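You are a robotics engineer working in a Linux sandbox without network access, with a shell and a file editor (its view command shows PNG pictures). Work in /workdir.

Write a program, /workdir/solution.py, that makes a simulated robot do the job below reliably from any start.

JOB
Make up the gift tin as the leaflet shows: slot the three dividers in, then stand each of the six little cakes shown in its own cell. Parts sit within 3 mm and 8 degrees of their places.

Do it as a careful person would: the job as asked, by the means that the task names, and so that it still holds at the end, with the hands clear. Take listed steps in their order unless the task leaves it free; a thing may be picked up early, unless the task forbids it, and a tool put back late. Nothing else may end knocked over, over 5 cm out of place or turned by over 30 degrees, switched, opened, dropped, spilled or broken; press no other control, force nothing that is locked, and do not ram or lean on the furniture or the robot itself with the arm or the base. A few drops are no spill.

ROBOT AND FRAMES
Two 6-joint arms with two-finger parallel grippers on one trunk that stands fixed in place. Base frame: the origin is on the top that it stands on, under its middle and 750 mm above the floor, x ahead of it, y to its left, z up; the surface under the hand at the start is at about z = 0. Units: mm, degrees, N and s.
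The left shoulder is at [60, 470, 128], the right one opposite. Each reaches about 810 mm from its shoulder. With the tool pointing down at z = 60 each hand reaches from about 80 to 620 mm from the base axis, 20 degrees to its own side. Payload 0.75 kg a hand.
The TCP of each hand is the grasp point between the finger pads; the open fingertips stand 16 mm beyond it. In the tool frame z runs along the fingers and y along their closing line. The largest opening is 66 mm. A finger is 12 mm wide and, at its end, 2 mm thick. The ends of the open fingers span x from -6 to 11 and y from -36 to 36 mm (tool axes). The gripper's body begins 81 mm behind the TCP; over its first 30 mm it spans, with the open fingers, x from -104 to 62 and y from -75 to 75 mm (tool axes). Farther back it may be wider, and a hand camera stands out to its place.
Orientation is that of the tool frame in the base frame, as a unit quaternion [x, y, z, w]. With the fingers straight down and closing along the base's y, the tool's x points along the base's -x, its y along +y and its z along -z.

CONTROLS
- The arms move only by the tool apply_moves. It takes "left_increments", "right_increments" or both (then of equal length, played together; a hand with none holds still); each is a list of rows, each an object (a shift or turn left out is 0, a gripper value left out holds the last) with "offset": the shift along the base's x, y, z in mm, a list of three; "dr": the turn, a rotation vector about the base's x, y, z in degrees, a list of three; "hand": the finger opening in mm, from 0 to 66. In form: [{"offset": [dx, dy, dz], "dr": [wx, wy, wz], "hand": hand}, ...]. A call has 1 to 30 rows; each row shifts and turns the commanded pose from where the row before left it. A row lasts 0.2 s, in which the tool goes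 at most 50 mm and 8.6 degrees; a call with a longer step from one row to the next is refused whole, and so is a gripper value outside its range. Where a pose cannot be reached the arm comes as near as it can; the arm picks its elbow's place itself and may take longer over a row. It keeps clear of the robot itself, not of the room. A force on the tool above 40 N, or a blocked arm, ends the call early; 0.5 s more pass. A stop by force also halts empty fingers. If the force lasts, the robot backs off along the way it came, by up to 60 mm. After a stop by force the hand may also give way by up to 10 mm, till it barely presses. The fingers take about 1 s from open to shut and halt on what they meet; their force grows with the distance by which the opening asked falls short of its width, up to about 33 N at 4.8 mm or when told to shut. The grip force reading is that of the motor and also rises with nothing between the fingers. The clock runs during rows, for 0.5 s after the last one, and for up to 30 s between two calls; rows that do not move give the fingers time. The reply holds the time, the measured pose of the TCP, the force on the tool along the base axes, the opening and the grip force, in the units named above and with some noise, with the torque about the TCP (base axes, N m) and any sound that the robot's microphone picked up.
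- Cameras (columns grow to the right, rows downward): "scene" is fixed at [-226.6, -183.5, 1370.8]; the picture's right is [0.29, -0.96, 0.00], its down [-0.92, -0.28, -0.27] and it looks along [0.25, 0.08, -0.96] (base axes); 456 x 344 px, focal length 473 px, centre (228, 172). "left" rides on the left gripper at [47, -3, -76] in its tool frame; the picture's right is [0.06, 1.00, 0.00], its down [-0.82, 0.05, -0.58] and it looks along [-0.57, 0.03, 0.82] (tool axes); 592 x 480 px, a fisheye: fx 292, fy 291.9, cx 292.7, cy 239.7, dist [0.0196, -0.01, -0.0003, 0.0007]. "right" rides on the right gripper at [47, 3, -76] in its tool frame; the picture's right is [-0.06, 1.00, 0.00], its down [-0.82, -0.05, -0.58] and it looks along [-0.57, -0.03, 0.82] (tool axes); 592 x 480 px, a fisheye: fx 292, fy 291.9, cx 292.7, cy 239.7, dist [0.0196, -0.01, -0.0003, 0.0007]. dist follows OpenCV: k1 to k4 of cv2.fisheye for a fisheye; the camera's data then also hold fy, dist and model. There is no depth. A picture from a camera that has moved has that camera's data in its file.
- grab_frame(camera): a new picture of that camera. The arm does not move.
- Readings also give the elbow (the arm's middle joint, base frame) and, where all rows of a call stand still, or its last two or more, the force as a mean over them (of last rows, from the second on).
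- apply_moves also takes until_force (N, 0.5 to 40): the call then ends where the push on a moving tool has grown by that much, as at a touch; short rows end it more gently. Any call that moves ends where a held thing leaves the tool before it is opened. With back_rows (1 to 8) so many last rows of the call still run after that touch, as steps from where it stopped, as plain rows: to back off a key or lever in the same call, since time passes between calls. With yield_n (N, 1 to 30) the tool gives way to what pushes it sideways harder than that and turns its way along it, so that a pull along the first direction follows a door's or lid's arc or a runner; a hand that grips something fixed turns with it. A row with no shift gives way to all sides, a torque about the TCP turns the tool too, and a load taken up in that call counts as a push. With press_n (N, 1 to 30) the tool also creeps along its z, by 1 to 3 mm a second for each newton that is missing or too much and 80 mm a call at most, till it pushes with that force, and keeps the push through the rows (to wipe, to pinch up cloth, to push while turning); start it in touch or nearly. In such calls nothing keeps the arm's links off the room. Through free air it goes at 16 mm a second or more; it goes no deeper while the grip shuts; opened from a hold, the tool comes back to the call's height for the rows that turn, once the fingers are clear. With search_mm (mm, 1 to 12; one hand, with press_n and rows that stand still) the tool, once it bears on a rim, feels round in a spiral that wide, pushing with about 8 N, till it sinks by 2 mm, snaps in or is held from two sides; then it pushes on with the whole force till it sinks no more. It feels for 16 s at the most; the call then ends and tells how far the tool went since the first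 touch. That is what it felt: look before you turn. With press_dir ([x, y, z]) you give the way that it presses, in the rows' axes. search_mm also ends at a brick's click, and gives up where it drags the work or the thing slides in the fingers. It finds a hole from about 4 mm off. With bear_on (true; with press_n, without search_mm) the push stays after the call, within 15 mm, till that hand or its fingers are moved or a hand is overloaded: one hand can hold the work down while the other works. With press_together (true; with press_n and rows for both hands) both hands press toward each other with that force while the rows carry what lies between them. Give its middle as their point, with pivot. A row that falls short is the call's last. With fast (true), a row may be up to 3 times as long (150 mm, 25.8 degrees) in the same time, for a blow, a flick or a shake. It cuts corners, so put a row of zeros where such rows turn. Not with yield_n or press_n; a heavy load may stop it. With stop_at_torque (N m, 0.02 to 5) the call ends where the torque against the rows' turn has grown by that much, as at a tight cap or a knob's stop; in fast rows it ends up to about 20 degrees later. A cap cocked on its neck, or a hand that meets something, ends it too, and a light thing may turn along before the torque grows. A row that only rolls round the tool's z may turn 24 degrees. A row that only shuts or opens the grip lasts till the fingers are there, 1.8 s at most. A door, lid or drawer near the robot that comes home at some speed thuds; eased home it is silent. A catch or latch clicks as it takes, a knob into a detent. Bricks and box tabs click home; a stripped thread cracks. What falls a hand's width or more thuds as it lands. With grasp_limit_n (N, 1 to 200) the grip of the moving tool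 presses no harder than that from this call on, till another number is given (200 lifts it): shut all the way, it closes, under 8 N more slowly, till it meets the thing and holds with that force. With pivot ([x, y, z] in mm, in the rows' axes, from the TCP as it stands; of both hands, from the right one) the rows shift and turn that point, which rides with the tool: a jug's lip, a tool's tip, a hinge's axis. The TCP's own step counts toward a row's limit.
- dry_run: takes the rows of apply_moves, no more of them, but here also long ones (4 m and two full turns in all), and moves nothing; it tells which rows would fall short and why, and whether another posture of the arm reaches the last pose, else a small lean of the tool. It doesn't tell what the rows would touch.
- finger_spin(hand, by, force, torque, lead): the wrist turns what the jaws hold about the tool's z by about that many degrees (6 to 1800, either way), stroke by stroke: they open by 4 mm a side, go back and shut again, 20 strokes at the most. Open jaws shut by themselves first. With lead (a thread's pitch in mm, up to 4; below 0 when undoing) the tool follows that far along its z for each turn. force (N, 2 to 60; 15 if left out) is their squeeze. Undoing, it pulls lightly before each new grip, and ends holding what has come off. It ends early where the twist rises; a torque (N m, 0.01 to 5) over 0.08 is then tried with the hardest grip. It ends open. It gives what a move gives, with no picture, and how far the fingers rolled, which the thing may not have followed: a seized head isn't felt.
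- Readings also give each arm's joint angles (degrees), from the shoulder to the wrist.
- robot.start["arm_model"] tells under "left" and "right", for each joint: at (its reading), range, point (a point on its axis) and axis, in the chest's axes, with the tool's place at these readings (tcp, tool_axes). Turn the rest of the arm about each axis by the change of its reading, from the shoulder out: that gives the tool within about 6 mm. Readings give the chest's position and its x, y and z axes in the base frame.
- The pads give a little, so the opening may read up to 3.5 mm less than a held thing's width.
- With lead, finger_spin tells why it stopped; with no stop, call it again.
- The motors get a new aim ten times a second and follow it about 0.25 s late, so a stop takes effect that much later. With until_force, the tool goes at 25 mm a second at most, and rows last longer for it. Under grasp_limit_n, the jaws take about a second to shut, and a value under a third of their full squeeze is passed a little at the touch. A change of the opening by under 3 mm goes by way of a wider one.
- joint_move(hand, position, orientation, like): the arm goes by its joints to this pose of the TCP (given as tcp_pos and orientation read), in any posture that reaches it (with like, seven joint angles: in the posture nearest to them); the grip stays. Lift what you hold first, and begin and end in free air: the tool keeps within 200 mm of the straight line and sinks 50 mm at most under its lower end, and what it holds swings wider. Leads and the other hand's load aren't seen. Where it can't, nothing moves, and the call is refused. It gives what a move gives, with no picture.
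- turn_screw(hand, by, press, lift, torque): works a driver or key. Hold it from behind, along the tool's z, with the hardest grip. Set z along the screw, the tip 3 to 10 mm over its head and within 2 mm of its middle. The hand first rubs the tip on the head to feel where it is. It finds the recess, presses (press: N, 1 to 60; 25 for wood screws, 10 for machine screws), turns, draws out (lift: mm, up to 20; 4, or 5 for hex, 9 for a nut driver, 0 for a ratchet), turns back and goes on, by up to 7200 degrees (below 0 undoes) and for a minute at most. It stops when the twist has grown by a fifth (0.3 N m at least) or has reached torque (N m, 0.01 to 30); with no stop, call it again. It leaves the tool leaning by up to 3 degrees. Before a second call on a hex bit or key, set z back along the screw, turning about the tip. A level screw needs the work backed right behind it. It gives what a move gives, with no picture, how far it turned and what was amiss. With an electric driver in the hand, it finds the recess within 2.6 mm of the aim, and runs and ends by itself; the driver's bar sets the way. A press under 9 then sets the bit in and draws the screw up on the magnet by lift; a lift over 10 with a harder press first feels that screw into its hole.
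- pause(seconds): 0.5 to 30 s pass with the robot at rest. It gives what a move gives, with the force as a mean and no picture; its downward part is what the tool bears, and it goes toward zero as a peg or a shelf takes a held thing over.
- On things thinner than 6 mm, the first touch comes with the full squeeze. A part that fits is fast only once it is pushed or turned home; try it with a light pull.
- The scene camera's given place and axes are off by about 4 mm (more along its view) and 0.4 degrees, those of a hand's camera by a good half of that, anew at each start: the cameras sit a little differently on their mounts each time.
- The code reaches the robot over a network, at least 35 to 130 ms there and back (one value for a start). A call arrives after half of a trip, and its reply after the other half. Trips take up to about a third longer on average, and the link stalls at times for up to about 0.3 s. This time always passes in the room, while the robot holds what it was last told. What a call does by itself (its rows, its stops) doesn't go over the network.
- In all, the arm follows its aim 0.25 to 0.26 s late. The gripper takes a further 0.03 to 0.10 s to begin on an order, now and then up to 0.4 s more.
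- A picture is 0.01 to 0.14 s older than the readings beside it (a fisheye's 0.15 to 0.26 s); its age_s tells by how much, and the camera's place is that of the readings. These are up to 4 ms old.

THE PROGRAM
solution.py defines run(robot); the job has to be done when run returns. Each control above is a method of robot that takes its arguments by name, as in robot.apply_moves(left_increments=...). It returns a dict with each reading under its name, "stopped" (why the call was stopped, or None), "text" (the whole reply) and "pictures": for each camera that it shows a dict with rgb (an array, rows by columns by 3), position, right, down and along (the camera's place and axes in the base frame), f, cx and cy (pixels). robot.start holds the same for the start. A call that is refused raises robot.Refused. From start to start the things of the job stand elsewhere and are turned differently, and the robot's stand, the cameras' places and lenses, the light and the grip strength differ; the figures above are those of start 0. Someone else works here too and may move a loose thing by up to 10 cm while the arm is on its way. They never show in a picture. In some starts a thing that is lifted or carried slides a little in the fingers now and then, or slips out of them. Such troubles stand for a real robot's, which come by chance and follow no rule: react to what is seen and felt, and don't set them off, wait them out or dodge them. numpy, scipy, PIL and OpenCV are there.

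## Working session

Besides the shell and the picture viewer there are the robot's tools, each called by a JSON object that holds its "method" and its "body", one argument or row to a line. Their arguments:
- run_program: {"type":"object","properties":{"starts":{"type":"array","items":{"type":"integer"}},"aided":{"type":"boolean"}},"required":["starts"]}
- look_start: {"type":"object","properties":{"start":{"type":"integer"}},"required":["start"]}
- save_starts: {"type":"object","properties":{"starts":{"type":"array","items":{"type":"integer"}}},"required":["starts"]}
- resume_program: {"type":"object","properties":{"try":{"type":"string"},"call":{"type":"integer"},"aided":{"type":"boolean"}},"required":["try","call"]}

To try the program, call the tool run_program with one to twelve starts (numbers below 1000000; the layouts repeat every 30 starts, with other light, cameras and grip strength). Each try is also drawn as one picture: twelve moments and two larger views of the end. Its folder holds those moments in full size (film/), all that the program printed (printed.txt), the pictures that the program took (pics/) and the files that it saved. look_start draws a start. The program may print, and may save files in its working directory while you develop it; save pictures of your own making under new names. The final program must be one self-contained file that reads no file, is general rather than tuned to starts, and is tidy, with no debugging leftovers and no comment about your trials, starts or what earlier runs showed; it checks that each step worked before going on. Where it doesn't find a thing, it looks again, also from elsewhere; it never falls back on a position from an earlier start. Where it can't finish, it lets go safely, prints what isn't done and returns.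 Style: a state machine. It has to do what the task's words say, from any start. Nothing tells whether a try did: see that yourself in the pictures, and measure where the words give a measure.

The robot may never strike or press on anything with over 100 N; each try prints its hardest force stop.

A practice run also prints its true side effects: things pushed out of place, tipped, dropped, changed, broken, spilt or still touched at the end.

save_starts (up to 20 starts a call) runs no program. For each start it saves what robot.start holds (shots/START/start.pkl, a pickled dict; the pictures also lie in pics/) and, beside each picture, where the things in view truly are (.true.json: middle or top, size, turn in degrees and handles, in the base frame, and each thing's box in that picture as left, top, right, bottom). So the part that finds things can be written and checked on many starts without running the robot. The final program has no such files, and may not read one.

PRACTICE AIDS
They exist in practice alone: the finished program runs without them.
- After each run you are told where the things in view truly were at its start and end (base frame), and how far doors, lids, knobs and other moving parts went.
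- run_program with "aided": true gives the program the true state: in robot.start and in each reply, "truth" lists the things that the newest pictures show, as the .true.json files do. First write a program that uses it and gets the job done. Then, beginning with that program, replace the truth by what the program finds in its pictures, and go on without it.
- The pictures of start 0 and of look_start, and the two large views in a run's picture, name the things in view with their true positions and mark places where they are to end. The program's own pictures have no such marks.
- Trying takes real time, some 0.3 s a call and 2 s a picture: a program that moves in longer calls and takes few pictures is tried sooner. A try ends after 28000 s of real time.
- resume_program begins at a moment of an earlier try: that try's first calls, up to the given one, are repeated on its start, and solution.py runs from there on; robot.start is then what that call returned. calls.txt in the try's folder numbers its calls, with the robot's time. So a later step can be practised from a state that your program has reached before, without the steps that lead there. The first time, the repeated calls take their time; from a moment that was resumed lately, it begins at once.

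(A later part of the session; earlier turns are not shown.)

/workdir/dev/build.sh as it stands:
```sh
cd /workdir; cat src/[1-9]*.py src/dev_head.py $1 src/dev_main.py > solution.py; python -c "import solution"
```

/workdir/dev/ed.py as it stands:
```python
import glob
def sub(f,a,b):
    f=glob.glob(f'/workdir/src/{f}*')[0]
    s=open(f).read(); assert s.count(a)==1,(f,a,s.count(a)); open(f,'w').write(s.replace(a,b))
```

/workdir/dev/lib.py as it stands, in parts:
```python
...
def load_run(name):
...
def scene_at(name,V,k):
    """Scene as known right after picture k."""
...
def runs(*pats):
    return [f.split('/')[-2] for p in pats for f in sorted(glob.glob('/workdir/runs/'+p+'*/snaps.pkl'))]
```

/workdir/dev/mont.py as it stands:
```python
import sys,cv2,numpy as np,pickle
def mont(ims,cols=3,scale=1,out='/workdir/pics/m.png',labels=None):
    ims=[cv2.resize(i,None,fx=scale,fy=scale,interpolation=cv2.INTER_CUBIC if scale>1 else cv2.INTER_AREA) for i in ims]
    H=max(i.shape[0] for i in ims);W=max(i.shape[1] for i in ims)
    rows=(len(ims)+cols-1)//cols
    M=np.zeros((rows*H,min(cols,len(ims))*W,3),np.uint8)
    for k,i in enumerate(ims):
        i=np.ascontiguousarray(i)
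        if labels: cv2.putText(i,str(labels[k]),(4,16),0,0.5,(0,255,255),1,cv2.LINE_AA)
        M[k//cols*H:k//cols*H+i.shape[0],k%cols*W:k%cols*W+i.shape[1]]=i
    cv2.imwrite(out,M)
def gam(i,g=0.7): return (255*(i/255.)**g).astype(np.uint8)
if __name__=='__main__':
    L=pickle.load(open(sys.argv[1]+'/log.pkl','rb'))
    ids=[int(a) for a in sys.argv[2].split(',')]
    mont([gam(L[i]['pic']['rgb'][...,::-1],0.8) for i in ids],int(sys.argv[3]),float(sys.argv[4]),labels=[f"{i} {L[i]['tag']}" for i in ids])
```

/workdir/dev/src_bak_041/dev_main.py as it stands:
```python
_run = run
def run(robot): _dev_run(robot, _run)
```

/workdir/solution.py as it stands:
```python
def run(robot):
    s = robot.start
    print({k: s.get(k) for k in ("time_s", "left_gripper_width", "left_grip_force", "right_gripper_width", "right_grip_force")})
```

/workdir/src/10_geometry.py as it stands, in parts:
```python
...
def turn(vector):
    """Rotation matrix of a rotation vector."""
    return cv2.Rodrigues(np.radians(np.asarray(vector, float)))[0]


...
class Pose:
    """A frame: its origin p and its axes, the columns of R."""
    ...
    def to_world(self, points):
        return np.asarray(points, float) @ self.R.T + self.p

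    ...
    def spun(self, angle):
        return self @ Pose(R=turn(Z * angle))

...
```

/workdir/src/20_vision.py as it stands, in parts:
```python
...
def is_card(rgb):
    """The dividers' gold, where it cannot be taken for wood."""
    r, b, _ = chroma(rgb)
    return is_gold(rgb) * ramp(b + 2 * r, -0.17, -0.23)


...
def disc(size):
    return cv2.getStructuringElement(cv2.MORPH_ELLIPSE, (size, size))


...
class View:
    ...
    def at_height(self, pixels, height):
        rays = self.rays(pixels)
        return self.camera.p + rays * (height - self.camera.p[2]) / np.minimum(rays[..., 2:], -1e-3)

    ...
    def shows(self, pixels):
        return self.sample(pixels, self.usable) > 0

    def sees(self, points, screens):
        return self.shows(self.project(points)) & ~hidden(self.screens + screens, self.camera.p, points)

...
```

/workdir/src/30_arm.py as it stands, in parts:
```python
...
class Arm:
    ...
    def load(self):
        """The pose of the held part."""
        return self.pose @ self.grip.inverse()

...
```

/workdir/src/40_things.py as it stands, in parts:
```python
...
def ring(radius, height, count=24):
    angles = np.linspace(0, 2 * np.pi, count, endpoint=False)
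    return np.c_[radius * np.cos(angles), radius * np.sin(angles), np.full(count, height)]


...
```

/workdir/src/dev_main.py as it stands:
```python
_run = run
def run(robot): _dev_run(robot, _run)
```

View /workdir/pics/t184.png

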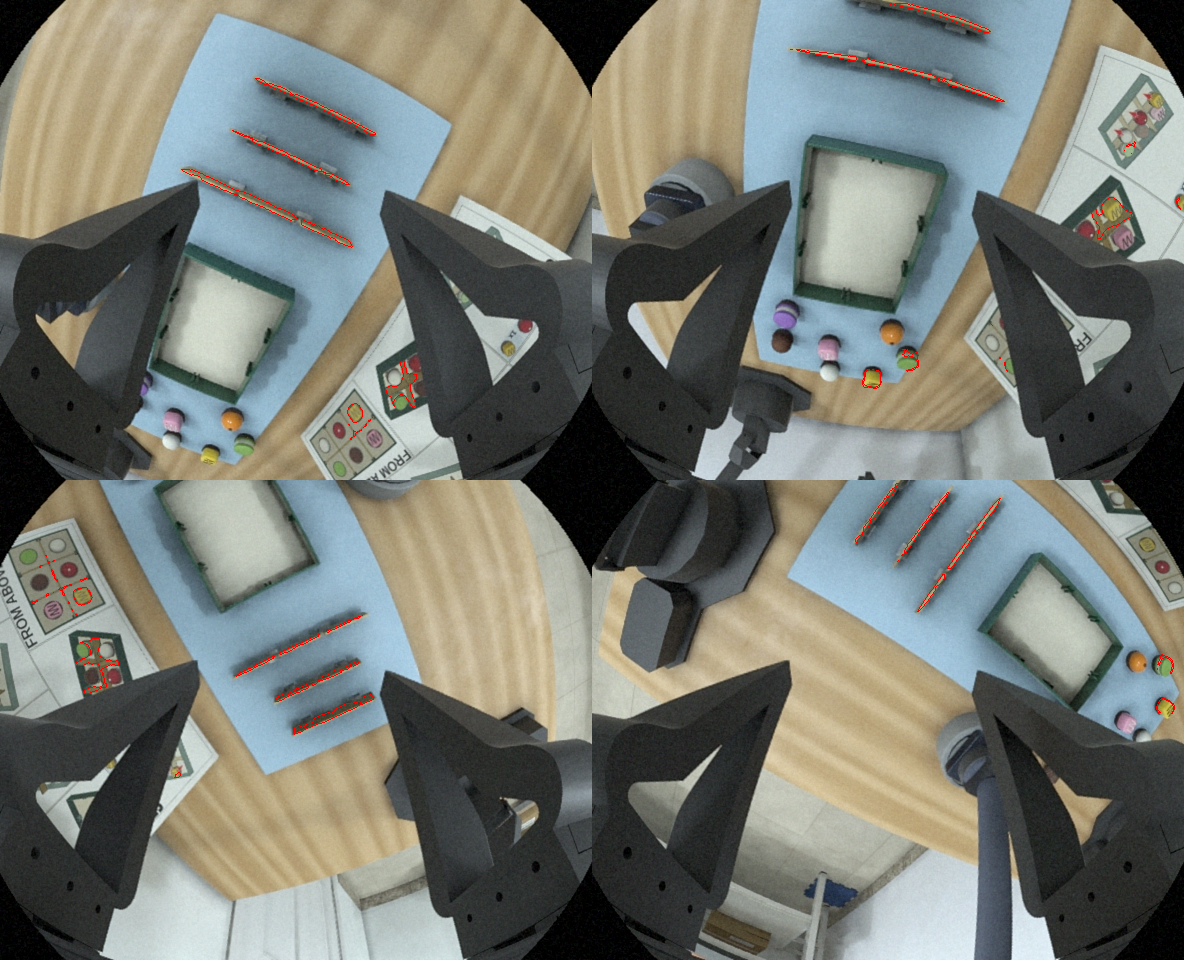

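```bash
cd /workdir && python -c "import scipy;print(scipy.__version__)"; grep -n -A3 "^def disc" src/*0_*.py; grep -n "def runs" -A3 dev/lib.py; cat > dev/t_guess.py <<'E'
exec(open("/workdir/dev/lib.py").read())
def old(self, view):
    gold = cv2.morphologyEx((is_card(view.smooth) * view.usable > 0.5).astype(np.uint8), cv2.MORPH_CLOSE, disc(5))
    for contour in cv2.findContours(gold, cv2.RETR_EXTERNAL, cv2.CHAIN_APPROX_NONE)[0]:
        flat = view.at_height(contour[:, 0], 27)[:, :2].astype(np.float32)
        middle, sides, yaw = cv2.minAreaRect(flat)
        whole = view.shows(contour + ring(3, 0, 8)[:, :2]).all()
        if whole and abs(max(sides) - self.length) < 22 and min(sides) < 40:
            yield Pose((*middle, BOARD_TOP + 13), turn(Z * (yaw + 90 * (sides[0] < sides[1]))))
def new(gaps):
  def f(self, view):
    gold = (is_card(view.smooth) * view.usable > 0.5).astype(np.uint8)
    for gap in gaps:
        patches = ndimage.label(cv2.dilate(gold, disc(gap)))[0] * gold
        for rows, columns in ndimage.value_indices(patches, ignore_value=0).values():
            pixels = np.c_[columns, rows]
            middle, sides, yaw = cv2.minAreaRect(np.float32(view.at_height(pixels, 27)[:, :2]))
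            if abs(max(sides) - self.length) < 22 and min(sides) < 40 and view.shows(pixels[:, None] + ring(3, 0, 8)[:, :2]).all():
                yield Pose((*middle, BOARD_TOP + 13), turn(Z * (yaw + 90 * (sides[0] < sides[1]))))
  return f
F=[old,new((3,)),new((7,)),new((11,)),new((3,9)),new((3,11)),new((3,7,13))]
def job(r):
    R=np.zeros((len(F),2,4))
    calls,V=load_run(r);S=pickle.load(open('/workdir/runs/'+r+'/snaps.pkl','rb'))
    T=[t for t in calls[0][2]['truth'] if 'divider' in t['name'] and 'size' in t]
    for k in sorted(S):
        if S[k]['held']: break
        sc=scene_at(r,V,k);v=V[k]
        for j,d in enumerate(sc.dividers[:2]):
            P=[Pose(t['centre']).spun(t['yaw']) for t in T if t['name']==d.name]
            P=list({tuple(p.p):p for p in P}.values())
            vis=[p for p in P if math.dist(v.camera.p,p.p)<420 and v.sees(p.to_world(d.landmarks),[]).all()]
            for i,f in enumerate(F):
                t0=time.process_time();G=list(f(d,v));dt=time.process_time()-t0
                R[i,j]+=len(vis),sum(any(math.dist(g.p,p.p)<15 for g in G) for p in vis),sum(all(math.dist(g.p,p.p)>15 for p in P) for g in G),dt
        V.clear()
    return R
import multiprocessing as mp
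with mp.Pool(4) as p: R=sum(p.map(job,runs('049','051','054')))
for r in R: print(r.ravel())
E
nproc; python dev/t_guess.py
```

```text
1.16.1
src/20_vision.py:107:def disc(size):
src/20_vision.py-108-    return cv2.getStructuringElement(cv2.MORPH_ELLIPSE, (size, size))
src/20_vision.py-109-
src/20_vision.py-110-
139:def runs(*pats):
140-    return [f.split('/')[-2] for p in pats for f in sorted(glob.glob('/workdir/runs/'+p+'*/snaps.pkl'))]
2
[151.    97.    26.    15.26 183.   115.    81.    15.29]
[151.   104.    28.    16.87 183.   115.    92.    16.81]
[151.   105.    21.    16.59 183.   107.    74.    16.63]
[151.   106.    24.    16.65 183.   101.    51.    16.62]
[151.   117.    51.    20.1  183.   126.   151.    19.94]
[151.   117.    52.    20.07 183.   127.   143.    19.97]
[151.   117.    71.    23.32 183.   127.   218.    23.15]
```

```bash
cd /workdir && cat > dev/e.py <<'E'
from ed import sub
sub('45', '''        gold = cv2.morphologyEx((is_card(view.smooth) * view.usable > 0.5).astype(np.uint8), cv2.MORPH_CLOSE, disc(5))
        for contour in cv2.findContours(gold, cv2.RETR_EXTERNAL, cv2.CHAIN_APPROX_NONE)[0]:
            flat = view.at_height(contour[:, 0], 27)[:, :2].astype(np.float32)
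            middle, sides, yaw = cv2.minAreaRect(flat)
            whole = view.shows(contour + ring(3, 0, 8)[:, :2]).all()
            if whole and abs(max(sides) - self.length) < 22 and min(sides) < 40:
                yield Pose((*middle, BOARD_TOP + 13), turn(Z * (yaw + 90 * (sides[0] < sides[1]))))
''', '''        """Seen from above, a divider falls apart at its notches; so gaps in the gold are bridged."""
        gold = (is_card(view.smooth) * view.usable > 0.5).astype(np.uint8)
        for gap in (3, 9):
            patches = ndimage.label(cv2.dilate(gold, disc(gap)))[0] * gold
            for rows, columns in ndimage.value_indices(patches, ignore_value=0).values():
                pixels = np.c_[columns, rows]
                middle, sides, yaw = cv2.minAreaRect(np.float32(view.at_height(pixels, 27)[:, :2]))
                whole = view.shows(pixels[:, None] + ring(3, 0, 8)[:, :2]).all()
                if whole and abs(max(sides) - self.length) < 22 and min(sides) < 40:
                    yield Pose((*middle, BOARD_TOP + 13), turn(Z * (yaw + 90 * (sides[0] < sides[1]))))
''')
E
cd dev && python e.py && cd .. ; awk -F'[][ ]' '$2>=105 && $2<=135' runs/054_start194/trace.txt | grep -v -E "  cake|  outline|locate (pink|lemon|choc|coco|green|purple|rasp|apri)|  divider|look " | cut -c1-190 | head -50; echo; awk -F'[][ ]' '$2>=305 && $2<=330' runs/054_start190/trace.txt | grep -E "STATE|GRIP|MISFIT|TROUBLE|PLAN|TRUE" | cut -c1-190 | head -30
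```

```text
[105 p35]  locate short divider <199.7 270.2 19.5 y0.2 t0.2> -> <200.0 270.5 19.9 y0.0 t0.6> 1.53
[105 p35] STATE CHECK_FIT short divider
[105 p35] MISFIT short divider 236.11 <0.2 235.9 -5.1 y0.1 t0.6>
[105 p35] STATE CHOOSE_GRIP short divider
[105 p35]  choose short divider 3.39
[105 p35] PLAN left <225.1 270.7 38.8 y-180.0 t179.4> 28 <224.3 34.5 44.0 y179.9 t180.0> <199.2 34.5 25.0 y-0.1 t0.0>
[105 p35] STATE PICK short divider
[110 p36]  track short divider <201.6 270.2 19.9 y-0.2 t0.8> [1.6 -0.3 0.1 -0.2 -0.0 -0.2] 2.22
[112 p36] GRIP 1.20 33.20 [-0.2 0.3 0.1 -0.2 -0.2 0.1]
[112 p36] STATE CARRY short divider
[114 p36] TEXT stopped in row 2 (left hand): the held thing left the tool; the commanded pose is now the measured one
[114 p36] TROUBLE left arm: stopped in row 2 (left hand): the held thing left the tool; the commanded pose is now the measured one
[114 p36] STATE RECOVER short divider
[116 p37] HELD short divider 0.00
[116 p37]  track short divider <203.2 262.3 65.0 y-0.1 t0.7> [0.0 0.0 0.0 0.0 0.0 0.0] 0.00
[119 p37] STATE FIND short divider
[119 p37]  aim left [203.2 262.3 25.0] <201.5 221.4 122.1 y-90.0 t145.0> True
[121 p38]  locate short divider <203.2 262.3 25.0 y-0.1 t0.7> -> <200.1 270.6 20.2 y-0.3 t0.5> 1.70
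[121 p38]  aim left [200.1 270.6 20.2] <160.2 261.6 117.3 y-165.0 t145.0> True
[123 p39]  locate short divider <200.1 270.6 20.2 y-0.3 t0.5> -> <200.3 270.7 20.0 y0.0 t0.5> 1.65
[123 p39] STATE CHECK_FIT short divider
[123 p39] MISFIT short divider 236.11 <0.1 235.9 -5.0 y0.2 t0.5>
[123 p39] STATE CHOOSE_GRIP short divider
[123 p39]  choose short divider 3.49
[123 p39] PLAN left <181.6 270.6 39.2 y-180.0 t179.5> 28 <180.6 34.8 44.0 y179.8 t180.0> <199.5 34.8 25.0 y-0.2 t0.0>
[123 p39] STATE PICK short divider
[127 p40]  track short divider <201.5 270.3 20.1 y-0.4 t0.4> [1.2 -0.3 0.1 -0.2 -0.0 -0.4] 2.20
[131 p40] GRIP 1.20 33.70 [-0.4 0.6 -0.7 0.1 -0.2 0.4]
[131 p40] STATE CARRY short divider
[133 p40] STATE SLOT_IN short divider
[133 p40]  aim right [199.6 34.5 58.0] <203.9 -122.0 179.2 y-90.0 t145.0> True
[135 p41]    TRUE short divider [188 35 67] 180 0

[306 p88] STATE CHECK_FIT raspberry dome
[306 p88] MISFIT raspberry dome 211.60 <-43.8 -207.0 -4.0 y-0.1 t0.0>
[306 p88] STATE CHOOSE_GRIP raspberry dome
[306 p88] PLAN right <125.4 -202.0 35.5 y-105.0 t180.0> 52 <170.2 -0.1 39.5 y135.1 t180.0> <168.0 2.1 28.0 y-119.9 t0.0>
[306 p88] STATE PICK raspberry dome
[312 p89] TROUBLE right arm: stopped in row 2 (right hand): the held thing left the tool; the commanded pose is now the measured one
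[312 p89] STATE RECOVER raspberry dome
[317 p89] STATE FIND raspberry dome
[319 p90]    TRUE raspberry dome [118 -205 24] 99 0
[321 p91] STATE CHECK_FIT raspberry dome
[321 p91] MISFIT raspberry dome 210.35 <-42.8 -205.9 -3.6 y-0.2 t0.0>
[321 p91] STATE CHOOSE_GRIP raspberry dome
[321 p91] PLAN right <124.1 -201.4 35.9 y-75.0 t180.0> 52 <169.3 -0.5 39.5 y135.2 t180.0> <167.1 1.7 28.0 y-149.8 t0.0>
[321 p91] STATE PICK raspberry dome
[327 p92] GRIP 31.70 3.70 [0.1 0.3 0.1 0.0 -0.1 0.1]
[327 p92] STATE CARRY raspberry dome
[329 p92] STATE SET_DOWN raspberry dome
[330 p93]    TRUE raspberry dome [160 1 68] -50 0
```

```bash
cd /workdir && sh dev/build.sh
```

```text
(no output)
```

{"method": "run_program", "body": {
  "starts": [183,184,200,201,202,203,204,205,206,207,208,209],
  "aided": true
}}

```text
start 183: the program ran to its end; ended at 1117 s after 467 calls; force stops 0; side effects: none; picture: runs/060_start183/film.png
truly, at the start (base frame, mm): long divider middle [190.0, 170.0, 21.0], turned -180.0 degrees; short divider middle [190.0, 220.0, 21.0], turned -180.0 degrees; short divider middle [190.0, 270.0, 21.0], turned -180.0 degrees; pink fondant cake middle [118.0, -272.0, 24.0], turned 108.0 degrees; chocolate truffle middle [89.0, -211.0, 25.0], turned -179.0 degrees; green macaron middle [199.0, -204.0, 23.0], turned -114.0 degrees; lemon fondant cake middle [262.0, -272.0, 24.0], turned 90.0 degrees; raspberry dome middle [-60.0, -75.0, 16.0], turned 60.0 degrees; coconut ball middle [24.0, -83.0, 16.0], turned 94.0 degrees; gift tin leaflet middle [454.0, 96.0, 133.0], turned -95.0 degrees; apricot dome middle [262.0, -140.0, 24.0], turned 72.0 degrees; gift tin middle [190.0, 5.0, 22.0], turned -90.0 degrees; blue pastry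 board middle [190.0, 5.0, 9.0], turned -90.0 degrees; purple macaron middle [118.0, -140.0, 23.0], turned 90.0 degrees
truly, at the end (base frame, mm): long divider middle [191.0, 2.0, 25.0], turned 90.0 degrees; short divider middle [192.0, -27.0, 25.0], turned 0.0 degrees; short divider middle [191.0, 32.0, 25.0], turned -180.0 degrees; pink fondant cake middle [221.0, 61.0, 28.0], turned 91.0 degrees; chocolate truffle middle [220.0, 2.0, 29.0], turned 136.0 degrees; green macaron middle [221.0, -56.0, 27.0], turned 141.0 degrees; lemon fondant cake middle [161.0, 62.0, 28.0], turned 90.0 degrees; raspberry dome middle [161.0, 3.0, 28.0], turned 90.0 degrees; coconut ball middle [162.0, -57.0, 29.0], turned 79.0 degrees; apricot dome middle [262.0, -140.0, 24.0], turned 72.0 degrees; gift tin leaflet middle [454.0, 96.0, 133.0], turned -95.0 degrees; purple macaron middle [118.0, -140.0, 23.0], turned 90.0 degrees
truly, parts that move: light switch rocker turns from -7 (shut) to 7 (open) degrees: 7 at the start, 7 to 7 on the way, 7 at the end
The gift tin is made up.

start 184: the program ran to its end; ended at 1020 s after 437 calls; force stops 0; side effects: none; picture: runs/060_start184/film.png
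truly, at the start (base frame, mm): long divider middle [190.0, 170.0, 21.0], turned -180.0 degrees; short divider middle [190.0, 220.0, 21.0], turned -180.0 degrees; short divider middle [190.0, 270.0, 21.0], turned -180.0 degrees; pink fondant cake middle [182.0, -200.0, 24.0], turned -161.0 degrees; chocolate truffle middle [110.0, -210.0, 25.0], turned -159.0 degrees; green macaron middle [301.0, -198.0, 23.0], turned 0.0 degrees; lemon fondant cake middle [262.0, -272.0, 24.0], turned 90.0 degrees; raspberry dome middle [28.0, -146.0, 14.0], turned 31.0 degrees; coconut ball middle [190.0, -272.0, 25.0], turned 99.0 degrees; gift tin leaflet middle [469.0, 60.0, 133.0], turned -88.0 degrees; gift tin middle [190.0, 5.0, 22.0], turned -90.0 degrees; blue pastry board middle [190.0, 5.0, 9.0], turned -90.0 degrees; apricot dome middle [262.0, -140.0, 24.0], turned 72.0 degrees; purple macaron middle [118.0, -140.0, 23.0], turned 90.0 degrees
truly, at the end (base frame, mm): long divider middle [190.0, 4.0, 25.0], turned 90.0 degrees; short divider middle [191.0, -25.0, 25.0], turned -180.0 degrees; short divider middle [191.0, 33.0, 25.0], turned -180.0 degrees; pink fondant cake middle [220.0, 64.0, 28.0], turned 90.0 degrees; chocolate truffle middle [220.0, 5.0, 29.0], turned 51.0 degrees; green macaron middle [221.0, -54.0, 27.0], turned -89.0 degrees; lemon fondant cake middle [159.0, 62.0, 28.0], turned 89.0 degrees; raspberry dome middle [162.0, 3.0, 28.0], turned -11.0 degrees; coconut ball middle [162.0, -57.0, 29.0], turned 124.0 degrees; apricot dome middle [262.0, -140.0, 24.0], turned 72.0 degrees; purple macaron middle [118.0, -140.0, 23.0], turned 90.0 degrees; gift tin leaflet middle [469.0, 60.0, 133.0], turned -88.0 degrees
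truly, parts that move: light switch rocker turns from -7 (shut) to 7 (open) degrees: 7 at the start, 7 to 7 on the way, 7 at the end
carry: right arm: stopped in row 8 (right hand): the held thing left the tool; the commanded pose is now the measured one
carry: right arm: stopped in row 6 (right hand): the held thing left the tool; the commanded pose is now the measured one
The gift tin is made up.

start 200: the program ran to its end; ended at 1027 s after 478 calls; force stops 0; side effects: none; picture: runs/060_start200/film.png
truly, at the start (base frame, mm): long divider middle [340.0, 120.0, 21.0], turned -180.0 degrees; short divider middle [340.0, 170.0, 21.0], turned -180.0 degrees; short divider middle [340.0, 220.0, 21.0], turned -180.0 degrees; pink fondant cake middle [447.0, -117.0, 24.0], turned -16.0 degrees; chocolate truffle middle [195.0, -250.0, 20.0], turned -36.0 degrees; green macaron middle [402.0, -256.0, 23.0], turned 58.0 degrees; lemon fondant cake middle [173.0, -131.0, 16.0], turned -87.0 degrees; raspberry dome middle [342.0, -240.0, 24.0], turned -49.0 degrees; coconut ball middle [340.0, -322.0, 25.0], turned 99.0 degrees; gift tin middle [340.0, -45.0, 22.0], turned -90.0 degrees; blue pastry board middle [340.0, -45.0, 9.0], turned -90.0 degrees; purple macaron middle [268.0, -190.0, 23.0], turned 90.0 degrees; gift tin leaflet middle [613.0, 5.0, 133.0], turned -92.0 degrees; apricot dome middle [412.0, -190.0, 24.0], turned 72.0 degrees
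truly, at the end (base frame, mm): long divider middle [340.0, -46.0, 25.0], turned 91.0 degrees; short divider middle [341.0, -75.0, 25.0], turned -179.0 degrees; short divider middle [340.0, -16.0, 25.0], turned -179.0 degrees; pink fondant cake middle [370.0, 12.0, 28.0], turned 90.0 degrees; chocolate truffle middle [370.0, -45.0, 29.0], turned 87.0 degrees; green macaron middle [371.0, -105.0, 27.0], turned -17.0 degrees; lemon fondant cake middle [310.0, 13.0, 28.0], turned 90.0 degrees; raspberry dome middle [310.0, -46.0, 28.0], turned -142.0 degrees; coconut ball middle [311.0, -106.0, 29.0], turned 124.0 degrees; purple macaron middle [268.0, -190.0, 23.0], turned 90.0 degrees; apricot dome middle [412.0, -190.0, 24.0], turned 72.0 degrees; gift tin middle [340.0, -46.0, 22.0], turned -89.0 degrees; blue pastry board middle [340.0, -45.0, 9.0], turned -90.0 degrees
The gift tin is made up.

start 201: the program ran to its end; ended at 932 s after 413 calls; force stops 0; side effects: none; picture: runs/060_start201/film.png
truly, at the start (base frame, mm): long divider middle [290.0, 170.0, 21.0], turned -180.0 degrees; short divider middle [290.0, 220.0, 21.0], turned -180.0 degrees; short divider middle [290.0, 270.0, 21.0], turned -180.0 degrees; pink fondant cake middle [128.0, -4.0, 16.0], turned 126.0 degrees; chocolate truffle middle [290.0, -140.0, 25.0], turned 81.0 degrees; green macaron middle [362.0, -206.0, 23.0], turned 81.0 degrees; lemon fondant cake middle [362.0, -272.0, 24.0], turned 90.0 degrees; raspberry dome middle [149.0, -169.0, 20.0], turned -96.0 degrees; coconut ball middle [311.0, -202.0, 25.0], turned 8.0 degrees; apricot dome middle [362.0, -140.0, 24.0], turned 72.0 degrees; purple macaron middle [218.0, -140.0, 23.0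], turned 90.0 degrees; gift tin middle [290.0, 5.0, 22.0], turned -90.0 degrees; blue pastry board middle [290.0, 5.0, 9.0], turned -90.0 degrees; gift tin leaflet middle [556.0, 35.0, 133.0], turned -95.0 degrees
truly, at the end (base frame, mm): long divider middle [289.0, 2.0, 25.0], turned 90.0 degrees; short divider middle [289.0, -27.0, 25.0], turned 180.0 degrees; short divider middle [289.0, 32.0, 25.0], turned 180.0 degrees; pink fondant cake middle [319.0, 62.0, 28.0], turned 89.0 degrees; chocolate truffle middle [319.0, 3.0, 29.0], turned 65.0 degrees; green macaron middle [318.0, -56.0, 27.0], turned 6.0 degrees; lemon fondant cake middle [258.0, 61.0, 28.0], turned 89.0 degrees; raspberry dome middle [260.0, 3.0, 28.0], turned 126.0 degrees; coconut ball middle [259.0, -58.0, 29.0], turned -79.0 degrees; purple macaron middle [218.0, -140.0, 23.0], turned 90.0 degrees; apricot dome middle [362.0, -140.0, 24.0], turned 72.0 degrees
truly, parts that move: light switch rocker turns from -7 (shut) to 7 (open) degrees: 7 at the start, 7 to 7 on the way, 7 at the end
The gift tin is made up.

start 202: the program ran to its end; ended at 898 s after 394 calls; force stops 0; side effects: none; picture: runs/060_start202/film.png
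truly, at the start (base frame, mm): long divider middle [240.0, 70.0, 21.0], turned -180.0 degrees; short divider middle [240.0, 120.0, 21.0], turned -180.0 degrees; short divider middle [240.0, 170.0, 21.0], turned -180.0 degrees; pink fondant cake middle [168.0, -372.0, 24.0], turned 108.0 degrees; chocolate truffle middle [231.0, -283.0, 25.0], turned 96.0 degrees; green macaron middle [312.0, -306.0, 23.0], turned 81.0 degrees; lemon fondant cake middle [97.0, -184.0, 20.0], turned 115.0 degrees; raspberry dome middle [95.0, -273.0, 20.0], turned 156.0 degrees; coconut ball middle [342.0, -146.0, 25.0], turned 144.0 degrees; gift tin middle [240.0, -95.0, 22.0], turned -90.0 degrees; blue pastry board middle [240.0, -95.0, 9.0], turned -90.0 degrees; gift tin leaflet middle [509.0, -55.0, 133.0], turned -92.0 degrees; apricot dome middle [312.0, -240.0, 24.0], turned 72.0 degrees; purple macaron middle [168.0, -240.0, 23.0], turned 90.0 degrees
truly, at the end (base frame, mm): long divider middle [241.0, -94.0, 25.0], turned 90.0 degrees; short divider middle [242.0, -64.0, 25.0], turned 0.0 degrees; short divider middle [242.0, -123.0, 25.0], turned 0.0 degrees; pink fondant cake middle [272.0, -35.0, 28.0], turned -90.0 degrees; chocolate truffle middle [270.0, -94.0, 29.0], turned 101.0 degrees; green macaron middle [271.0, -152.0, 27.0], turned -10.0 degrees; lemon fondant cake middle [212.0, -35.0, 28.0], turned 91.0 degrees; raspberry dome middle [212.0, -93.0, 28.0], turned -114.0 degrees; coconut ball middle [212.0, -152.0, 29.0], turned -157.0 degrees; apricot dome middle [312.0, -240.0, 24.0], turned 72.0 degrees; purple macaron middle [168.0, -240.0, 23.0], turned 90.0 degrees; gift tin middle [241.0, -93.0, 22.0], turned -90.0 degrees; blue pastry board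 middle [240.0, -95.0, 9.0], turned -90.0 degrees; gift tin leaflet middle [509.0, -55.0, 133.0], turned -92.0 degrees
truly, parts that move: light switch rocker turns from -7 (shut) to 7 (open) degrees: 7 at the start, 7 to 7 on the way, 7 at the end
pick: the lemon fondant is no longer where it was
The gift tin is made up.

start 203: the program ran to its end; ended at 909 s after 392 calls; force stops 0; side effects: none; picture: runs/060_start203/film.png
truly, at the start (base frame, mm): long divider middle [190.0, 170.0, 21.0], turned -180.0 degrees; short divider middle [190.0, 220.0, 21.0], turned -180.0 degrees; short divider middle [190.0, 270.0, 21.0], turned -180.0 degrees; pink fondant cake middle [118.0, -272.0, 24.0], turned 108.0 degrees; chocolate truffle middle [66.0, -86.0, 25.0], turned 6.0 degrees; green macaron middle [124.0, -192.0, 23.0], turned -179.0 degrees; lemon fondant cake middle [262.0, -272.0, 24.0], turned 90.0 degrees; raspberry dome middle [189.0, -208.0, 24.0], turned -87.0 degrees; coconut ball middle [295.0, -19.0, 25.0], turned -18.0 degrees; gift tin leaflet middle [464.0, 29.0, 133.0], turned -90.0 degrees; apricot dome middle [262.0, -140.0, 24.0], turned 72.0 degrees; gift tin middle [190.0, 5.0, 22.0], turned -90.0 degrees; blue pastry board middle [190.0, 5.0, 9.0], turned -90.0 degrees; purple macaron middle [118.0, -140.0, 23.0], turned 90.0 degrees
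truly, at the end (base frame, mm): long divider middle [190.0, 2.0, 25.0], turned 90.0 degrees; short divider middle [190.0, -27.0, 25.0], turned 0.0 degrees; short divider middle [190.0, 32.0, 25.0], turned -180.0 degrees; pink fondant cake middle [220.0, 61.0, 28.0], turned -88.0 degrees; chocolate truffle middle [219.0, 4.0, 29.0], turned -38.0 degrees; green macaron middle [220.0, -55.0, 27.0], turned 58.0 degrees; lemon fondant cake middle [160.0, 60.0, 28.0], turned 91.0 degrees; raspberry dome middle [160.0, 2.0, 28.0], turned 169.0 degrees; coconut ball middle [160.0, -57.0, 29.0], turned 35.0 degrees; apricot dome middle [262.0, -140.0, 24.0], turned 72.0 degrees; purple macaron middle [118.0, -140.0, 23.0], turned 90.0 degrees
truly, parts that move: light switch rocker turns from -7 (shut) to 7 (open) degrees: 7 at the start, 7 to 7 on the way, 7 at the end
The gift tin is made up.

start 204: the program ran to its end; ended at 939 s after 408 calls; force stops 0; side effects: none; picture: runs/060_start204/film.png
truly, at the start (base frame, mm): long divider middle [290.0, 170.0, 21.0], turned -180.0 degrees; short divider middle [290.0, 220.0, 21.0], turned -180.0 degrees; short divider middle [290.0, 270.0, 21.0], turned -180.0 degrees; pink fondant cake middle [218.0, -272.0, 24.0], turned 108.0 degrees; chocolate truffle middle [165.0, -99.0, 25.0], turned -113.0 degrees; green macaron middle [303.0, -128.0, 23.0], turned 179.0 degrees; lemon fondant cake middle [126.0, -192.0, 16.0], turned 8.0 degrees; raspberry dome middle [379.0, -198.0, 24.0], turned 147.0 degrees; coconut ball middle [290.0, -272.0, 25.0], turned 99.0 degrees; apricot dome middle [362.0, -140.0, 24.0], turned 72.0 degrees; gift tin middle [290.0, 5.0, 22.0], turned -90.0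 degrees; purple macaron middle [218.0, -140.0, 23.0], turned 90.0 degrees; blue pastry board middle [290.0, 5.0, 9.0], turned -90.0 degrees; gift tin leaflet middle [553.0, 30.0, 133.0], turned -92.0 degrees
truly, at the end (base frame, mm): long divider middle [291.0, 6.0, 25.0], turned 90.0 degrees; short divider middle [291.0, -23.0, 25.0], turned -180.0 degrees; short divider middle [291.0, 36.0, 25.0], turned -180.0 degrees; pink fondant cake middle [319.0, 66.0, 28.0], turned 90.0 degrees; chocolate truffle middle [320.0, 7.0, 29.0], turned 126.0 degrees; green macaron middle [320.0, -53.0, 27.0], turned 14.0 degrees; lemon fondant cake middle [262.0, 66.0, 28.0], turned 90.0 degrees; raspberry dome middle [261.0, 6.0, 28.0], turned 41.0 degrees; coconut ball middle [263.0, -52.0, 29.0], turned 146.0 degrees; purple macaron middle [218.0, -140.0, 23.0], turned 90.0 degrees; apricot dome middle [362.0, -140.0, 24.0], turned 72.0 degrees
The gift tin is made up.

start 205: the program ran to its end; ended at 942 s after 414 calls; force stops 0; side effects: none; picture: runs/060_start205/film.png
truly, at the start (base frame, mm): long divider middle [340.0, 120.0, 21.0], turned -180.0 degrees; short divider middle [340.0, 170.0, 21.0], turned -180.0 degrees; short divider middle [340.0, 220.0, 21.0], turned -180.0 degrees; pink fondant cake middle [268.0, -322.0, 24.0], turned 108.0 degrees; chocolate truffle middle [340.0, -190.0, 25.0], turned 81.0 degrees; green macaron middle [427.0, -246.0, 23.0], turned 166.0 degrees; lemon fondant cake middle [248.0, -118.0, 24.0], turned 92.0 degrees; raspberry dome middle [194.0, -214.0, 16.0], turned 149.0 degrees; coconut ball middle [119.0, -29.0, 17.0], turned 92.0 degrees; purple macaron middle [268.0, -190.0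, 23.0], turned 90.0 degrees; apricot dome middle [412.0, -190.0, 24.0], turned 72.0 degrees; gift tin middle [340.0, -45.0, 22.0], turned -90.0 degrees; blue pastry board middle [340.0, -45.0, 9.0], turned -90.0 degrees; gift tin leaflet middle [607.0, 17.0, 133.0], turned -95.0 degrees
truly, at the end (base frame, mm): long divider middle [339.0, -44.0, 25.0], turned 90.0 degrees; short divider middle [339.0, -73.0, 25.0], turned 180.0 degrees; short divider middle [340.0, -15.0, 25.0], turned 180.0 degrees; pink fondant cake middle [370.0, 16.0, 28.0], turned 90.0 degrees; chocolate truffle middle [370.0, -43.0, 29.0], turned -10.0 degrees; green macaron middle [369.0, -102.0, 27.0], turned 60.0 degrees; lemon fondant cake middle [309.0, 16.0, 28.0], turned 91.0 degrees; raspberry dome middle [310.0, -43.0, 28.0], turned 103.0 degrees; coconut ball middle [310.0, -102.0, 29.0], turned -34.0 degrees; purple macaron middle [268.0, -190.0, 23.0], turned 90.0 degrees; apricot dome middle [412.0, -190.0, 24.0], turned 72.0 degrees; gift tin middle [340.0, -44.0, 22.0], turned -90.0 degrees; blue pastry board middle [340.0, -45.0, 9.0], turned -90.0 degrees
The gift tin is made up.

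start 206: the program ran to its end; ended at 1091 s after 526 calls; force stops 0; side effects: none; picture: runs/060_start206/film.png
truly, at the start (base frame, mm): long divider middle [340.0, 120.0, 21.0], turned -180.0 degrees; short divider middle [340.0, 170.0, 21.0], turned -180.0 degrees; short divider middle [340.0, 220.0, 21.0], turned -180.0 degrees; pink fondant cake middle [268.0, -322.0, 24.0], turned 108.0 degrees; chocolate truffle middle [351.0, -193.0, 25.0], turned 48.0 degrees; green macaron middle [382.0, -251.0, 23.0], turned -6.0 degrees; lemon fondant cake middle [439.0, -103.0, 24.0], turned 173.0 degrees; raspberry dome middle [226.0, -253.0, 24.0], turned 134.0 degrees; coconut ball middle [177.0, -158.0, 16.0], turned 85.0 degrees; purple macaron middle [268.0, -190.0, 23.0], turned 90.0 degrees; apricot dome middle [412.0, -190.0, 24.0], turned 72.0 degrees; gift tin middle [340.0, -45.0, 22.0], turned -90.0 degrees; blue pastry board middle [340.0, -45.0, 9.0], turned -90.0 degrees; gift tin leaflet middle [594.0, 10.0, 133.0], turned -91.0 degrees
truly, at the end (base frame, mm): long divider middle [340.0, -49.0, 25.0], turned 90.0 degrees; short divider middle [340.0, -78.0, 25.0], turned 179.0 degrees; short divider middle [341.0, -19.0, 25.0], turned -1.0 degrees; pink fondant cake middle [371.0, 10.0, 28.0], turned 90.0 degrees; chocolate truffle middle [371.0, -48.0, 29.0], turned -30.0 degrees; green macaron middle [370.0, -109.0, 27.0], turned 9.0 degrees; lemon fondant cake middle [311.0, 9.0, 28.0], turned -89.0 degrees; raspberry dome middle [312.0, -50.0, 28.0], turned 163.0 degrees; coconut ball middle [311.0, -108.0, 29.0], turned 156.0 degrees; purple macaron middle [268.0, -190.0, 23.0], turned 90.0 degrees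; apricot dome middle [412.0, -190.0, 24.0], turned 72.0 degrees; gift tin middle [340.0, -49.0, 22.0], turned -90.0 degrees; blue pastry board middle [340.0, -45.0, 9.0], turned -90.0 degrees
The gift tin is made up.

start 207: the program ran to its end; ended at 1057 s after 478 calls; force stops 0; side effects: none; picture: runs/060_start207/film.png
truly, at the start (base frame, mm): long divider middle [240.0, 120.0, 21.0], turned -180.0 degrees; short divider middle [240.0, 170.0, 21.0], turned -180.0 degrees; short divider middle [240.0, 220.0, 21.0], turned -180.0 degrees; pink fondant cake middle [319.0, -248.0, 24.0], turned 40.0 degrees; chocolate truffle middle [240.0, -190.0, 25.0], turned 81.0 degrees; green macaron middle [74.0, -51.0, 15.0], turned -85.0 degrees; lemon fondant cake middle [312.0, -322.0, 24.0], turned 90.0 degrees; raspberry dome middle [95.0, -249.0, 19.0], turned -143.0 degrees; coconut ball middle [260.0, -249.0, 25.0], turned 96.0 degrees; gift tin middle [240.0, -45.0, 22.0], turned -90.0 degrees; blue pastry board middle [240.0, -45.0, 9.0], turned -90.0 degrees; apricot dome middle [312.0, -190.0, 24.0], turned 72.0 degrees; gift tin leaflet middle [504.0, -42.0, 133.0], turned -90.0 degrees; purple macaron middle [168.0, -190.0, 23.0], turned 90.0 degrees
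truly, at the end (base frame, mm): long divider middle [241.0, -47.0, 25.0], turned 90.0 degrees; short divider middle [241.0, -76.0, 25.0], turned 0.0 degrees; short divider middle [241.0, -17.0, 25.0], turned -180.0 degrees; pink fondant cake middle [270.0, 13.0, 28.0], turned 91.0 degrees; chocolate truffle middle [270.0, -47.0, 29.0], turned 66.0 degrees; green macaron middle [270.0, -105.0, 27.0], turned -56.0 degrees; lemon fondant cake middle [211.0, 12.0, 28.0], turned 89.0 degrees; raspberry dome middle [212.0, -47.0, 28.0], turned -179.0 degrees; coconut ball middle [212.0, -105.0, 29.0], turned 141.0 degrees; apricot dome middle [312.0, -190.0, 24.0], turned 72.0 degrees; purple macaron middle [168.0, -190.0, 23.0], turned 90.0 degrees; gift tin middle [241.0, -46.0, 22.0], turned -90.0 degrees; blue pastry board middle [240.0, -45.0, 9.0], turned -90.0 degrees
truly, parts that move: light switch rocker turns from -7 (shut) to 7 (open) degrees: 7 at the start, 7 to 7 on the way, 7 at the end
The gift tin is made up.

start 208: the program ran to its end; ended at 1197 s after 514 calls; force stops 0; side effects: none; picture: runs/060_start208/film.png
truly, at the start (base frame, mm): long divider middle [340.0, 120.0, 21.0], turned -180.0 degrees; short divider middle [340.0, 170.0, 21.0], turned -180.0 degrees; short divider middle [340.0, 220.0, 21.0], turned -180.0 degrees; pink fondant cake middle [196.0, -210.0, 19.0], turned -150.0 degrees; chocolate truffle middle [120.0, -43.0, 17.0], turned -73.0 degrees; green macaron middle [328.0, -254.0, 23.0], turned 4.0 degrees; lemon fondant cake middle [412.0, -322.0, 24.0], turned 90.0 degrees; raspberry dome middle [392.0, -245.0, 24.0], turned -5.0 degrees; coconut ball middle [344.0, -188.0, 25.0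], turned 93.0 degrees; gift tin middle [340.0, -45.0, 22.0], turned -90.0 degrees; blue pastry board middle [340.0, -45.0, 9.0], turned -90.0 degrees; purple macaron middle [268.0, -190.0, 23.0], turned 90.0 degrees; apricot dome middle [412.0, -190.0, 24.0], turned 72.0 degrees; gift tin leaflet middle [599.0, -45.0, 133.0], turned -93.0 degrees
truly, at the end (base frame, mm): long divider middle [342.0, -47.0, 25.0], turned 90.0 degrees; short divider middle [343.0, -77.0, 25.0], turned -180.0 degrees; short divider middle [342.0, -18.0, 25.0], turned 0.0 degrees; pink fondant cake middle [372.0, 12.0, 28.0], turned 91.0 degrees; chocolate truffle middle [372.0, -48.0, 29.0], turned -117.0 degrees; green macaron middle [372.0, -105.0, 27.0], turned -86.0 degrees; lemon fondant cake middle [311.0, 10.0, 28.0], turned 92.0 degrees; raspberry dome middle [313.0, -47.0, 28.0], turned 11.0 degrees; coconut ball middle [313.0, -114.0, 30.0], turned 140.0 degrees; purple macaron middle [268.0, -190.0, 23.0], turned 90.0 degrees; apricot dome middle [412.0, -190.0, 24.0], turned 72.0 degrees; gift tin middle [342.0, -47.0, 22.0], turned -90.0 degrees; blue pastry board middle [340.0, -45.0, 9.0], turned -90.0 degrees
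carry: right arm: stopped in row 12 (right hand): the held thing left the tool; the commanded pose is now the measured one
pick: the coconut ball is no longer where it was
pick: the coconut ball is no longer where it was
pick: the coconut ball is no longer where it was
pick: the coconut ball is no longer where it was
pick: the coconut ball is no longer where it was
pick: the coconut ball is no longer where it was
pick: the coconut ball is no longer where it was
pick: the coconut ball is no longer where it was
Not done: coconut ball

start 209: the program ran to its end; ended at 859 s after 391 calls; force stops 0; side effects: none; picture: runs/060_start209/film.png
truly, at the start (base frame, mm): long divider middle [340.0, 120.0, 21.0], turned -180.0 degrees; short divider middle [340.0, 170.0, 21.0], turned -180.0 degrees; short divider middle [340.0, 220.0, 21.0], turned -180.0 degrees; pink fondant cake middle [153.0, -69.0, 16.0], turned 30.0 degrees; chocolate truffle middle [128.0, -160.0, 17.0], turned -170.0 degrees; green macaron middle [440.0, -87.0, 23.0], turned 41.0 degrees; lemon fondant cake middle [412.0, -322.0, 24.0], turned 90.0 degrees; raspberry dome middle [249.0, -238.0, 24.0], turned -84.0 degrees; coconut ball middle [323.0, -257.0, 25.0], turned 16.0 degrees; gift tin middle [340.0, -45.0, 22.0], turned -90.0 degrees; blue pastry board middle [340.0, -45.0, 9.0], turned -90.0 degrees; purple macaron middle [268.0, -190.0, 23.0], turned 90.0 degrees; gift tin leaflet middle [614.0, 42.0, 133.0], turned -88.0 degrees; apricot dome middle [412.0, -190.0, 24.0], turned 72.0 degrees
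truly, at the end (base frame, mm): long divider middle [343.0, -48.0, 25.0], turned 91.0 degrees; short divider middle [344.0, -77.0, 25.0], turned -179.0 degrees; short divider middle [343.0, -19.0, 25.0], turned 1.0 degrees; pink fondant cake middle [371.0, 10.0, 28.0], turned 90.0 degrees; chocolate truffle middle [373.0, -47.0, 29.0], turned 71.0 degrees; green macaron middle [374.0, -106.0, 27.0], turned -18.0 degrees; lemon fondant cake middle [313.0, 9.0, 28.0], turned 90.0 degrees; raspberry dome middle [314.0, -47.0, 28.0], turned -172.0 degrees; coconut ball middle [315.0, -106.0, 29.0], turned -78.0 degrees; purple macaron middle [268.0, -190.0, 23.0], turned 90.0 degrees; apricot dome middle [412.0, -190.0, 24.0], turned 72.0 degrees; gift tin middle [344.0, -48.0, 22.0], turned -89.0 degrees; blue pastry board middle [340.0, -45.0, 9.0], turned -90.0 degrees
The gift tin is made up.
```

```bash
cd /workdir && n=$(grep -n "held thing left" runs/060_start208/trace.txt | head -1 | cut -d: -f1); tail -n +$((n-6)) runs/060_start208/trace.txt | grep -E "coconut|TROUBLE|PLAN|outline" | grep -v "STATE\|choose" | cut -c1-170 | head -70
```

```text
[390 p101]   outline [0.1 0.2 -0.0 -0.0 -0.8 -0.4] [106] [106]
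[390 p101]   outline [0.1 0.1 -0.0 -0.0 -0.8 -0.3] [104] [106]
[390 p101]  track coconut ball <353.8 -183.6 23.9 y0.0 t0.0> [0.1 0.1 0.0 0.0 0.0 -0.0] 1.39
[394 p101] TROUBLE right arm: stopped in row 12 (right hand): the held thing left the tool; the commanded pose is now the measured one
[400 p102]    TRUE coconut ball [313 -114 30] 140 83
[408 p106]   outline [0.6 -1.2 -0.0 -0.0 0.1 -0.4] [10] [50]
[408 p106]   outline [-0.6 -3.9 -0.0 0.0 -0.0 -1.3] [13] [68]
[408 p106]   cake coconut ball 1 0.841/0 -39.262/38 -6.495/93 0.753/81 -68.979/40 -32.219/77 -1.641/134 0.809/101 0.263/76
[408 p106]   outline [0.6 -1.1 -0.1 -0.0 0.1 -0.4] [10] [50]
[408 p106]   outline [1.9 0.1 -0.0 -0.0 0.3 0.3] [10] [41]
[408 p106]   outline [-0.8 -1.2 -0.0 0.0 0.1 -0.5] [15] [59]
[408 p106]   cake coconut ball 1 0.682/0 -0.275/2 -100.953/123 -11.857/124 0.447/63 -33.656/120 -21.311/144 0.557/148 -9.734/87
[408 p106]   outline [1.9 0.1 -0.0 -0.0 0.3 0.3] [10] [41]
[408 p106]   outline [2.9 0.5 -0.0 -0.0 0.9 0.2] [4] [50]
[408 p106]   outline [0.2 -2.2 0.0 -0.0 -0.1 -0.8] [8] [67]
[408 p106]   cake coconut ball 1 0.509/0 0.155/26 -0.131/169 -7.819/128 -2.464/173 -1.939/108 -12.851/118 -49.364/138 -17.617/167
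[408 p106]   outline [2.9 0.5 -0.0 -0.0 0.9 0.2] [4] [50]
[408 p106]   outline [0.7 1.3 -0.0 0.0 -0.1 -1.1] [27] [107]
[408 p106]   outline [-0.7 -1.2 0.0 -0.0 0.0 -2.3] [39] [107]
[408 p106]   cake coconut ball 1 0.816/0 0.860/91 0.879/113 0.897/114 0.881/104 0.794/77 0.757/30 0.771/92 0.840/123
[408 p106]   outline [0.4 -0.9 0.1 0.0 0.1 -0.7] [46] [111]
[408 p106]   outline [-0.6 0.5 -0.0 0.0 -0.2 -0.7] [22] [107]
[408 p106]   outline [-1.8 0.6 0.0 -0.0 0.1 0.3] [34] [107]
[408 p106]   cake coconut ball 1 0.830/0 0.826/43 0.839/118 0.879/110 0.841/102 0.782/90 0.707/74 0.766/107 0.610/172
[408 p106]   outline [-1.2 -0.6 0.0 0.0 -0.1 -0.8] [53] [103]
[408 p106]  locate coconut ball None -> <315.0 -111.9 32.2 y-113.2 t114.1> 1.28
[408 p106]   outline [0.7 0.8 -0.0 -0.0 1.1 1.1] [81] [126]
[408 p106]   outline [0.4 -0.0 0.0 -0.0 1.1 1.2] [81] [126]
[408 p106]   outline [0.6 1.4 -0.0 -0.0 -0.0 -0.5] [36] [67]
[408 p106]   outline [-1.1 0.1 -0.0 0.0 -0.8 -0.4] [37] [69]
[410 p107]   outline [-0.6 -0.2 -0.0 0.0 -0.2 -0.2] [10] [114]
[410 p107]   outline [2.2 -1.2 -0.0 0.0 -0.8 -0.4] [17] [116]
[410 p107]   cake coconut ball 1 0.791/0 0.849/69 0.875/94 0.896/94 0.876/95 0.789/98 0.717/70 0.749/92 0.893/95 0.833/101
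[410 p107]   outline [1.8 0.4 -0.2 0.0 0.1 -1.3] [43] [107]
[410 p107]  locate coconut ball <315.0 -111.9 32.2 y-113.2 t114.1> -> <319.4 -111.7 29.7 y-119.8 t94.1> 1.28
[413 p108]   outline [2.2 1.1 -0.0 0.0 -3.6 -3.7] [35 60] [111 116]
[413 p108]   outline [3.8 1.9 0.0 0.0 -1.4 -2.2] [30 56] [110 116]
[413 p108]   cake coconut ball 2 0.783/0 0.885/91 0.899/94 0.910/94 0.894/93 0.821/83 0.736/49 0.805/83 0.910/94 0.879/102
[413 p108]   outline [1.0 -0.9 1.5 0.0 0.7 -2.7] [38 53] [106 92]
[413 p108]  locate coconut ball <319.4 -111.7 29.7 y-119.8 t94.1> -> <320.4 -111.4 29.8 y-124.4 t93.7> 1.30
[413 p108]   outline [0.8 0.2 0.0 0.0 3.7 2.5] [125] [129]
[413 p108]   outline [0.3 -0.9 0.0 0.0 3.7 2.1] [119] [129]
[413 p108]   outline [0.3 -0.2 -0.0 0.0 -2.3 -2.5] [93] [112]
[413 p108]   outline [1.2 -0.4 -0.0 0.0 -2.3 -2.5] [93] [112]
[413 p108] MISFIT coconut ball 35.13 <-2.3 -8.7 1.8 y-124.8 t93.7>
[413 p108] PLAN right <323.8 -106.4 40.1 y-124.4 t165.0> 39 <356.1 -264.7 37.2 y-30.0 t125.0> <349.5 -260.9 28.1 y150.0 t23.7>
[417 p109]  track coconut ball <320.1 -111.4 23.3 y-124.4 t93.7> [-0.3 -0.0 -6.5 0.0 0.0 0.0] 0.25
[417 p109] TROUBLE the coconut ball is no longer where it was
[423 p110]   outline [-0.8 -2.0 -0.0 0.0 -1.3 -0.3] [45] [114]
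[423 p110]   outline [2.9 1.9 0.0 0.0 -0.8 0.7] [45] [114]
[423 p110]   cake coconut ball 1 0.776/0 0.870/82 0.899/87 0.918/91 0.895/93 0.776/96 0.706/46 0.732/93 0.918/90 0.839/102
[423 p110]   outline [0.5 0.0 -0.0 -0.0 -0.1 -0.6] [44] [104]
[423 p110]  locate coconut ball <320.4 -111.4 29.8 y-124.4 t93.7> -> <321.4 -111.6 30.4 y-119.9 t90.4> 1.31
[425 p111]   outline [1.0 0.8 0.1 0.0 -2.9 -2.8] [46 62] [114 110]
[425 p111]   outline [1.8 2.6 0.1 0.0 -3.0 -3.7] [45 68] [114 116]
[425 p111]   cake coconut ball 2 0.784/0 0.902/88 0.916/90 0.926/92 0.914/93 0.804/88 0.749/35 0.776/85 0.926/91 0.884/102
[425 p111]   outline [-0.1 -1.0 2.0 -0.0 0.3 -2.3] [45 68] [104 103]
[425 p111]  locate coconut ball <321.4 -111.6 30.4 y-119.9 t90.4> -> <321.4 -111.3 29.5 y-122.5 t91.4> 1.32
[425 p111]   outline [0.5 0.6 -0.0 0.0 -1.5 -2.0] [73] [73]
[425 p111]   outline [-0.4 0.6 -0.0 0.0 -1.5 -2.0] [73] [73]
[425 p111]   outline [0.2 0.3 0.1 -0.0 -2.6 -2.1] [97 91] [117 112]
[425 p111]   outline [0.1 0.3 0.1 -0.0 -2.6 -2.1] [97 91] [117 112]
[425 p111] MISFIT coconut ball 34.28 <-1.2 -8.7 1.5 y-123.0 t91.4>
[425 p111] PLAN right <324.6 -106.3 39.8 y-122.5 t165.0> 39 <356.1 -244.7 37.0 y-30.0 t125.0> <349.4 -240.9 27.8 y150.0 t21.4>
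[429 p112]  track coconut ball <320.5 -111.4 24.0 y-122.5 t91.4> [-0.9 -0.1 -5.5 0.0 0.0 0.0] 0.58
[429 p112] TROUBLE the coconut ball is no longer where it was
[435 p113]   outline [-0.9 -2.0 -0.0 0.0 -2.0 -0.3] [48] [114]
[435 p113]   outline [1.8 1.8 0.0 0.0 -1.5 0.8] [48] [114]
[435 p113]   cake coconut ball 1 0.771/0 0.865/80 0.892/86 0.909/90 0.885/92 0.755/94 0.698/48 0.706/94 0.909/90 0.823/101
[435 p113]   outline [0.4 0.1 -0.1 -0.0 -0.1 -1.3] [46] [104]
```

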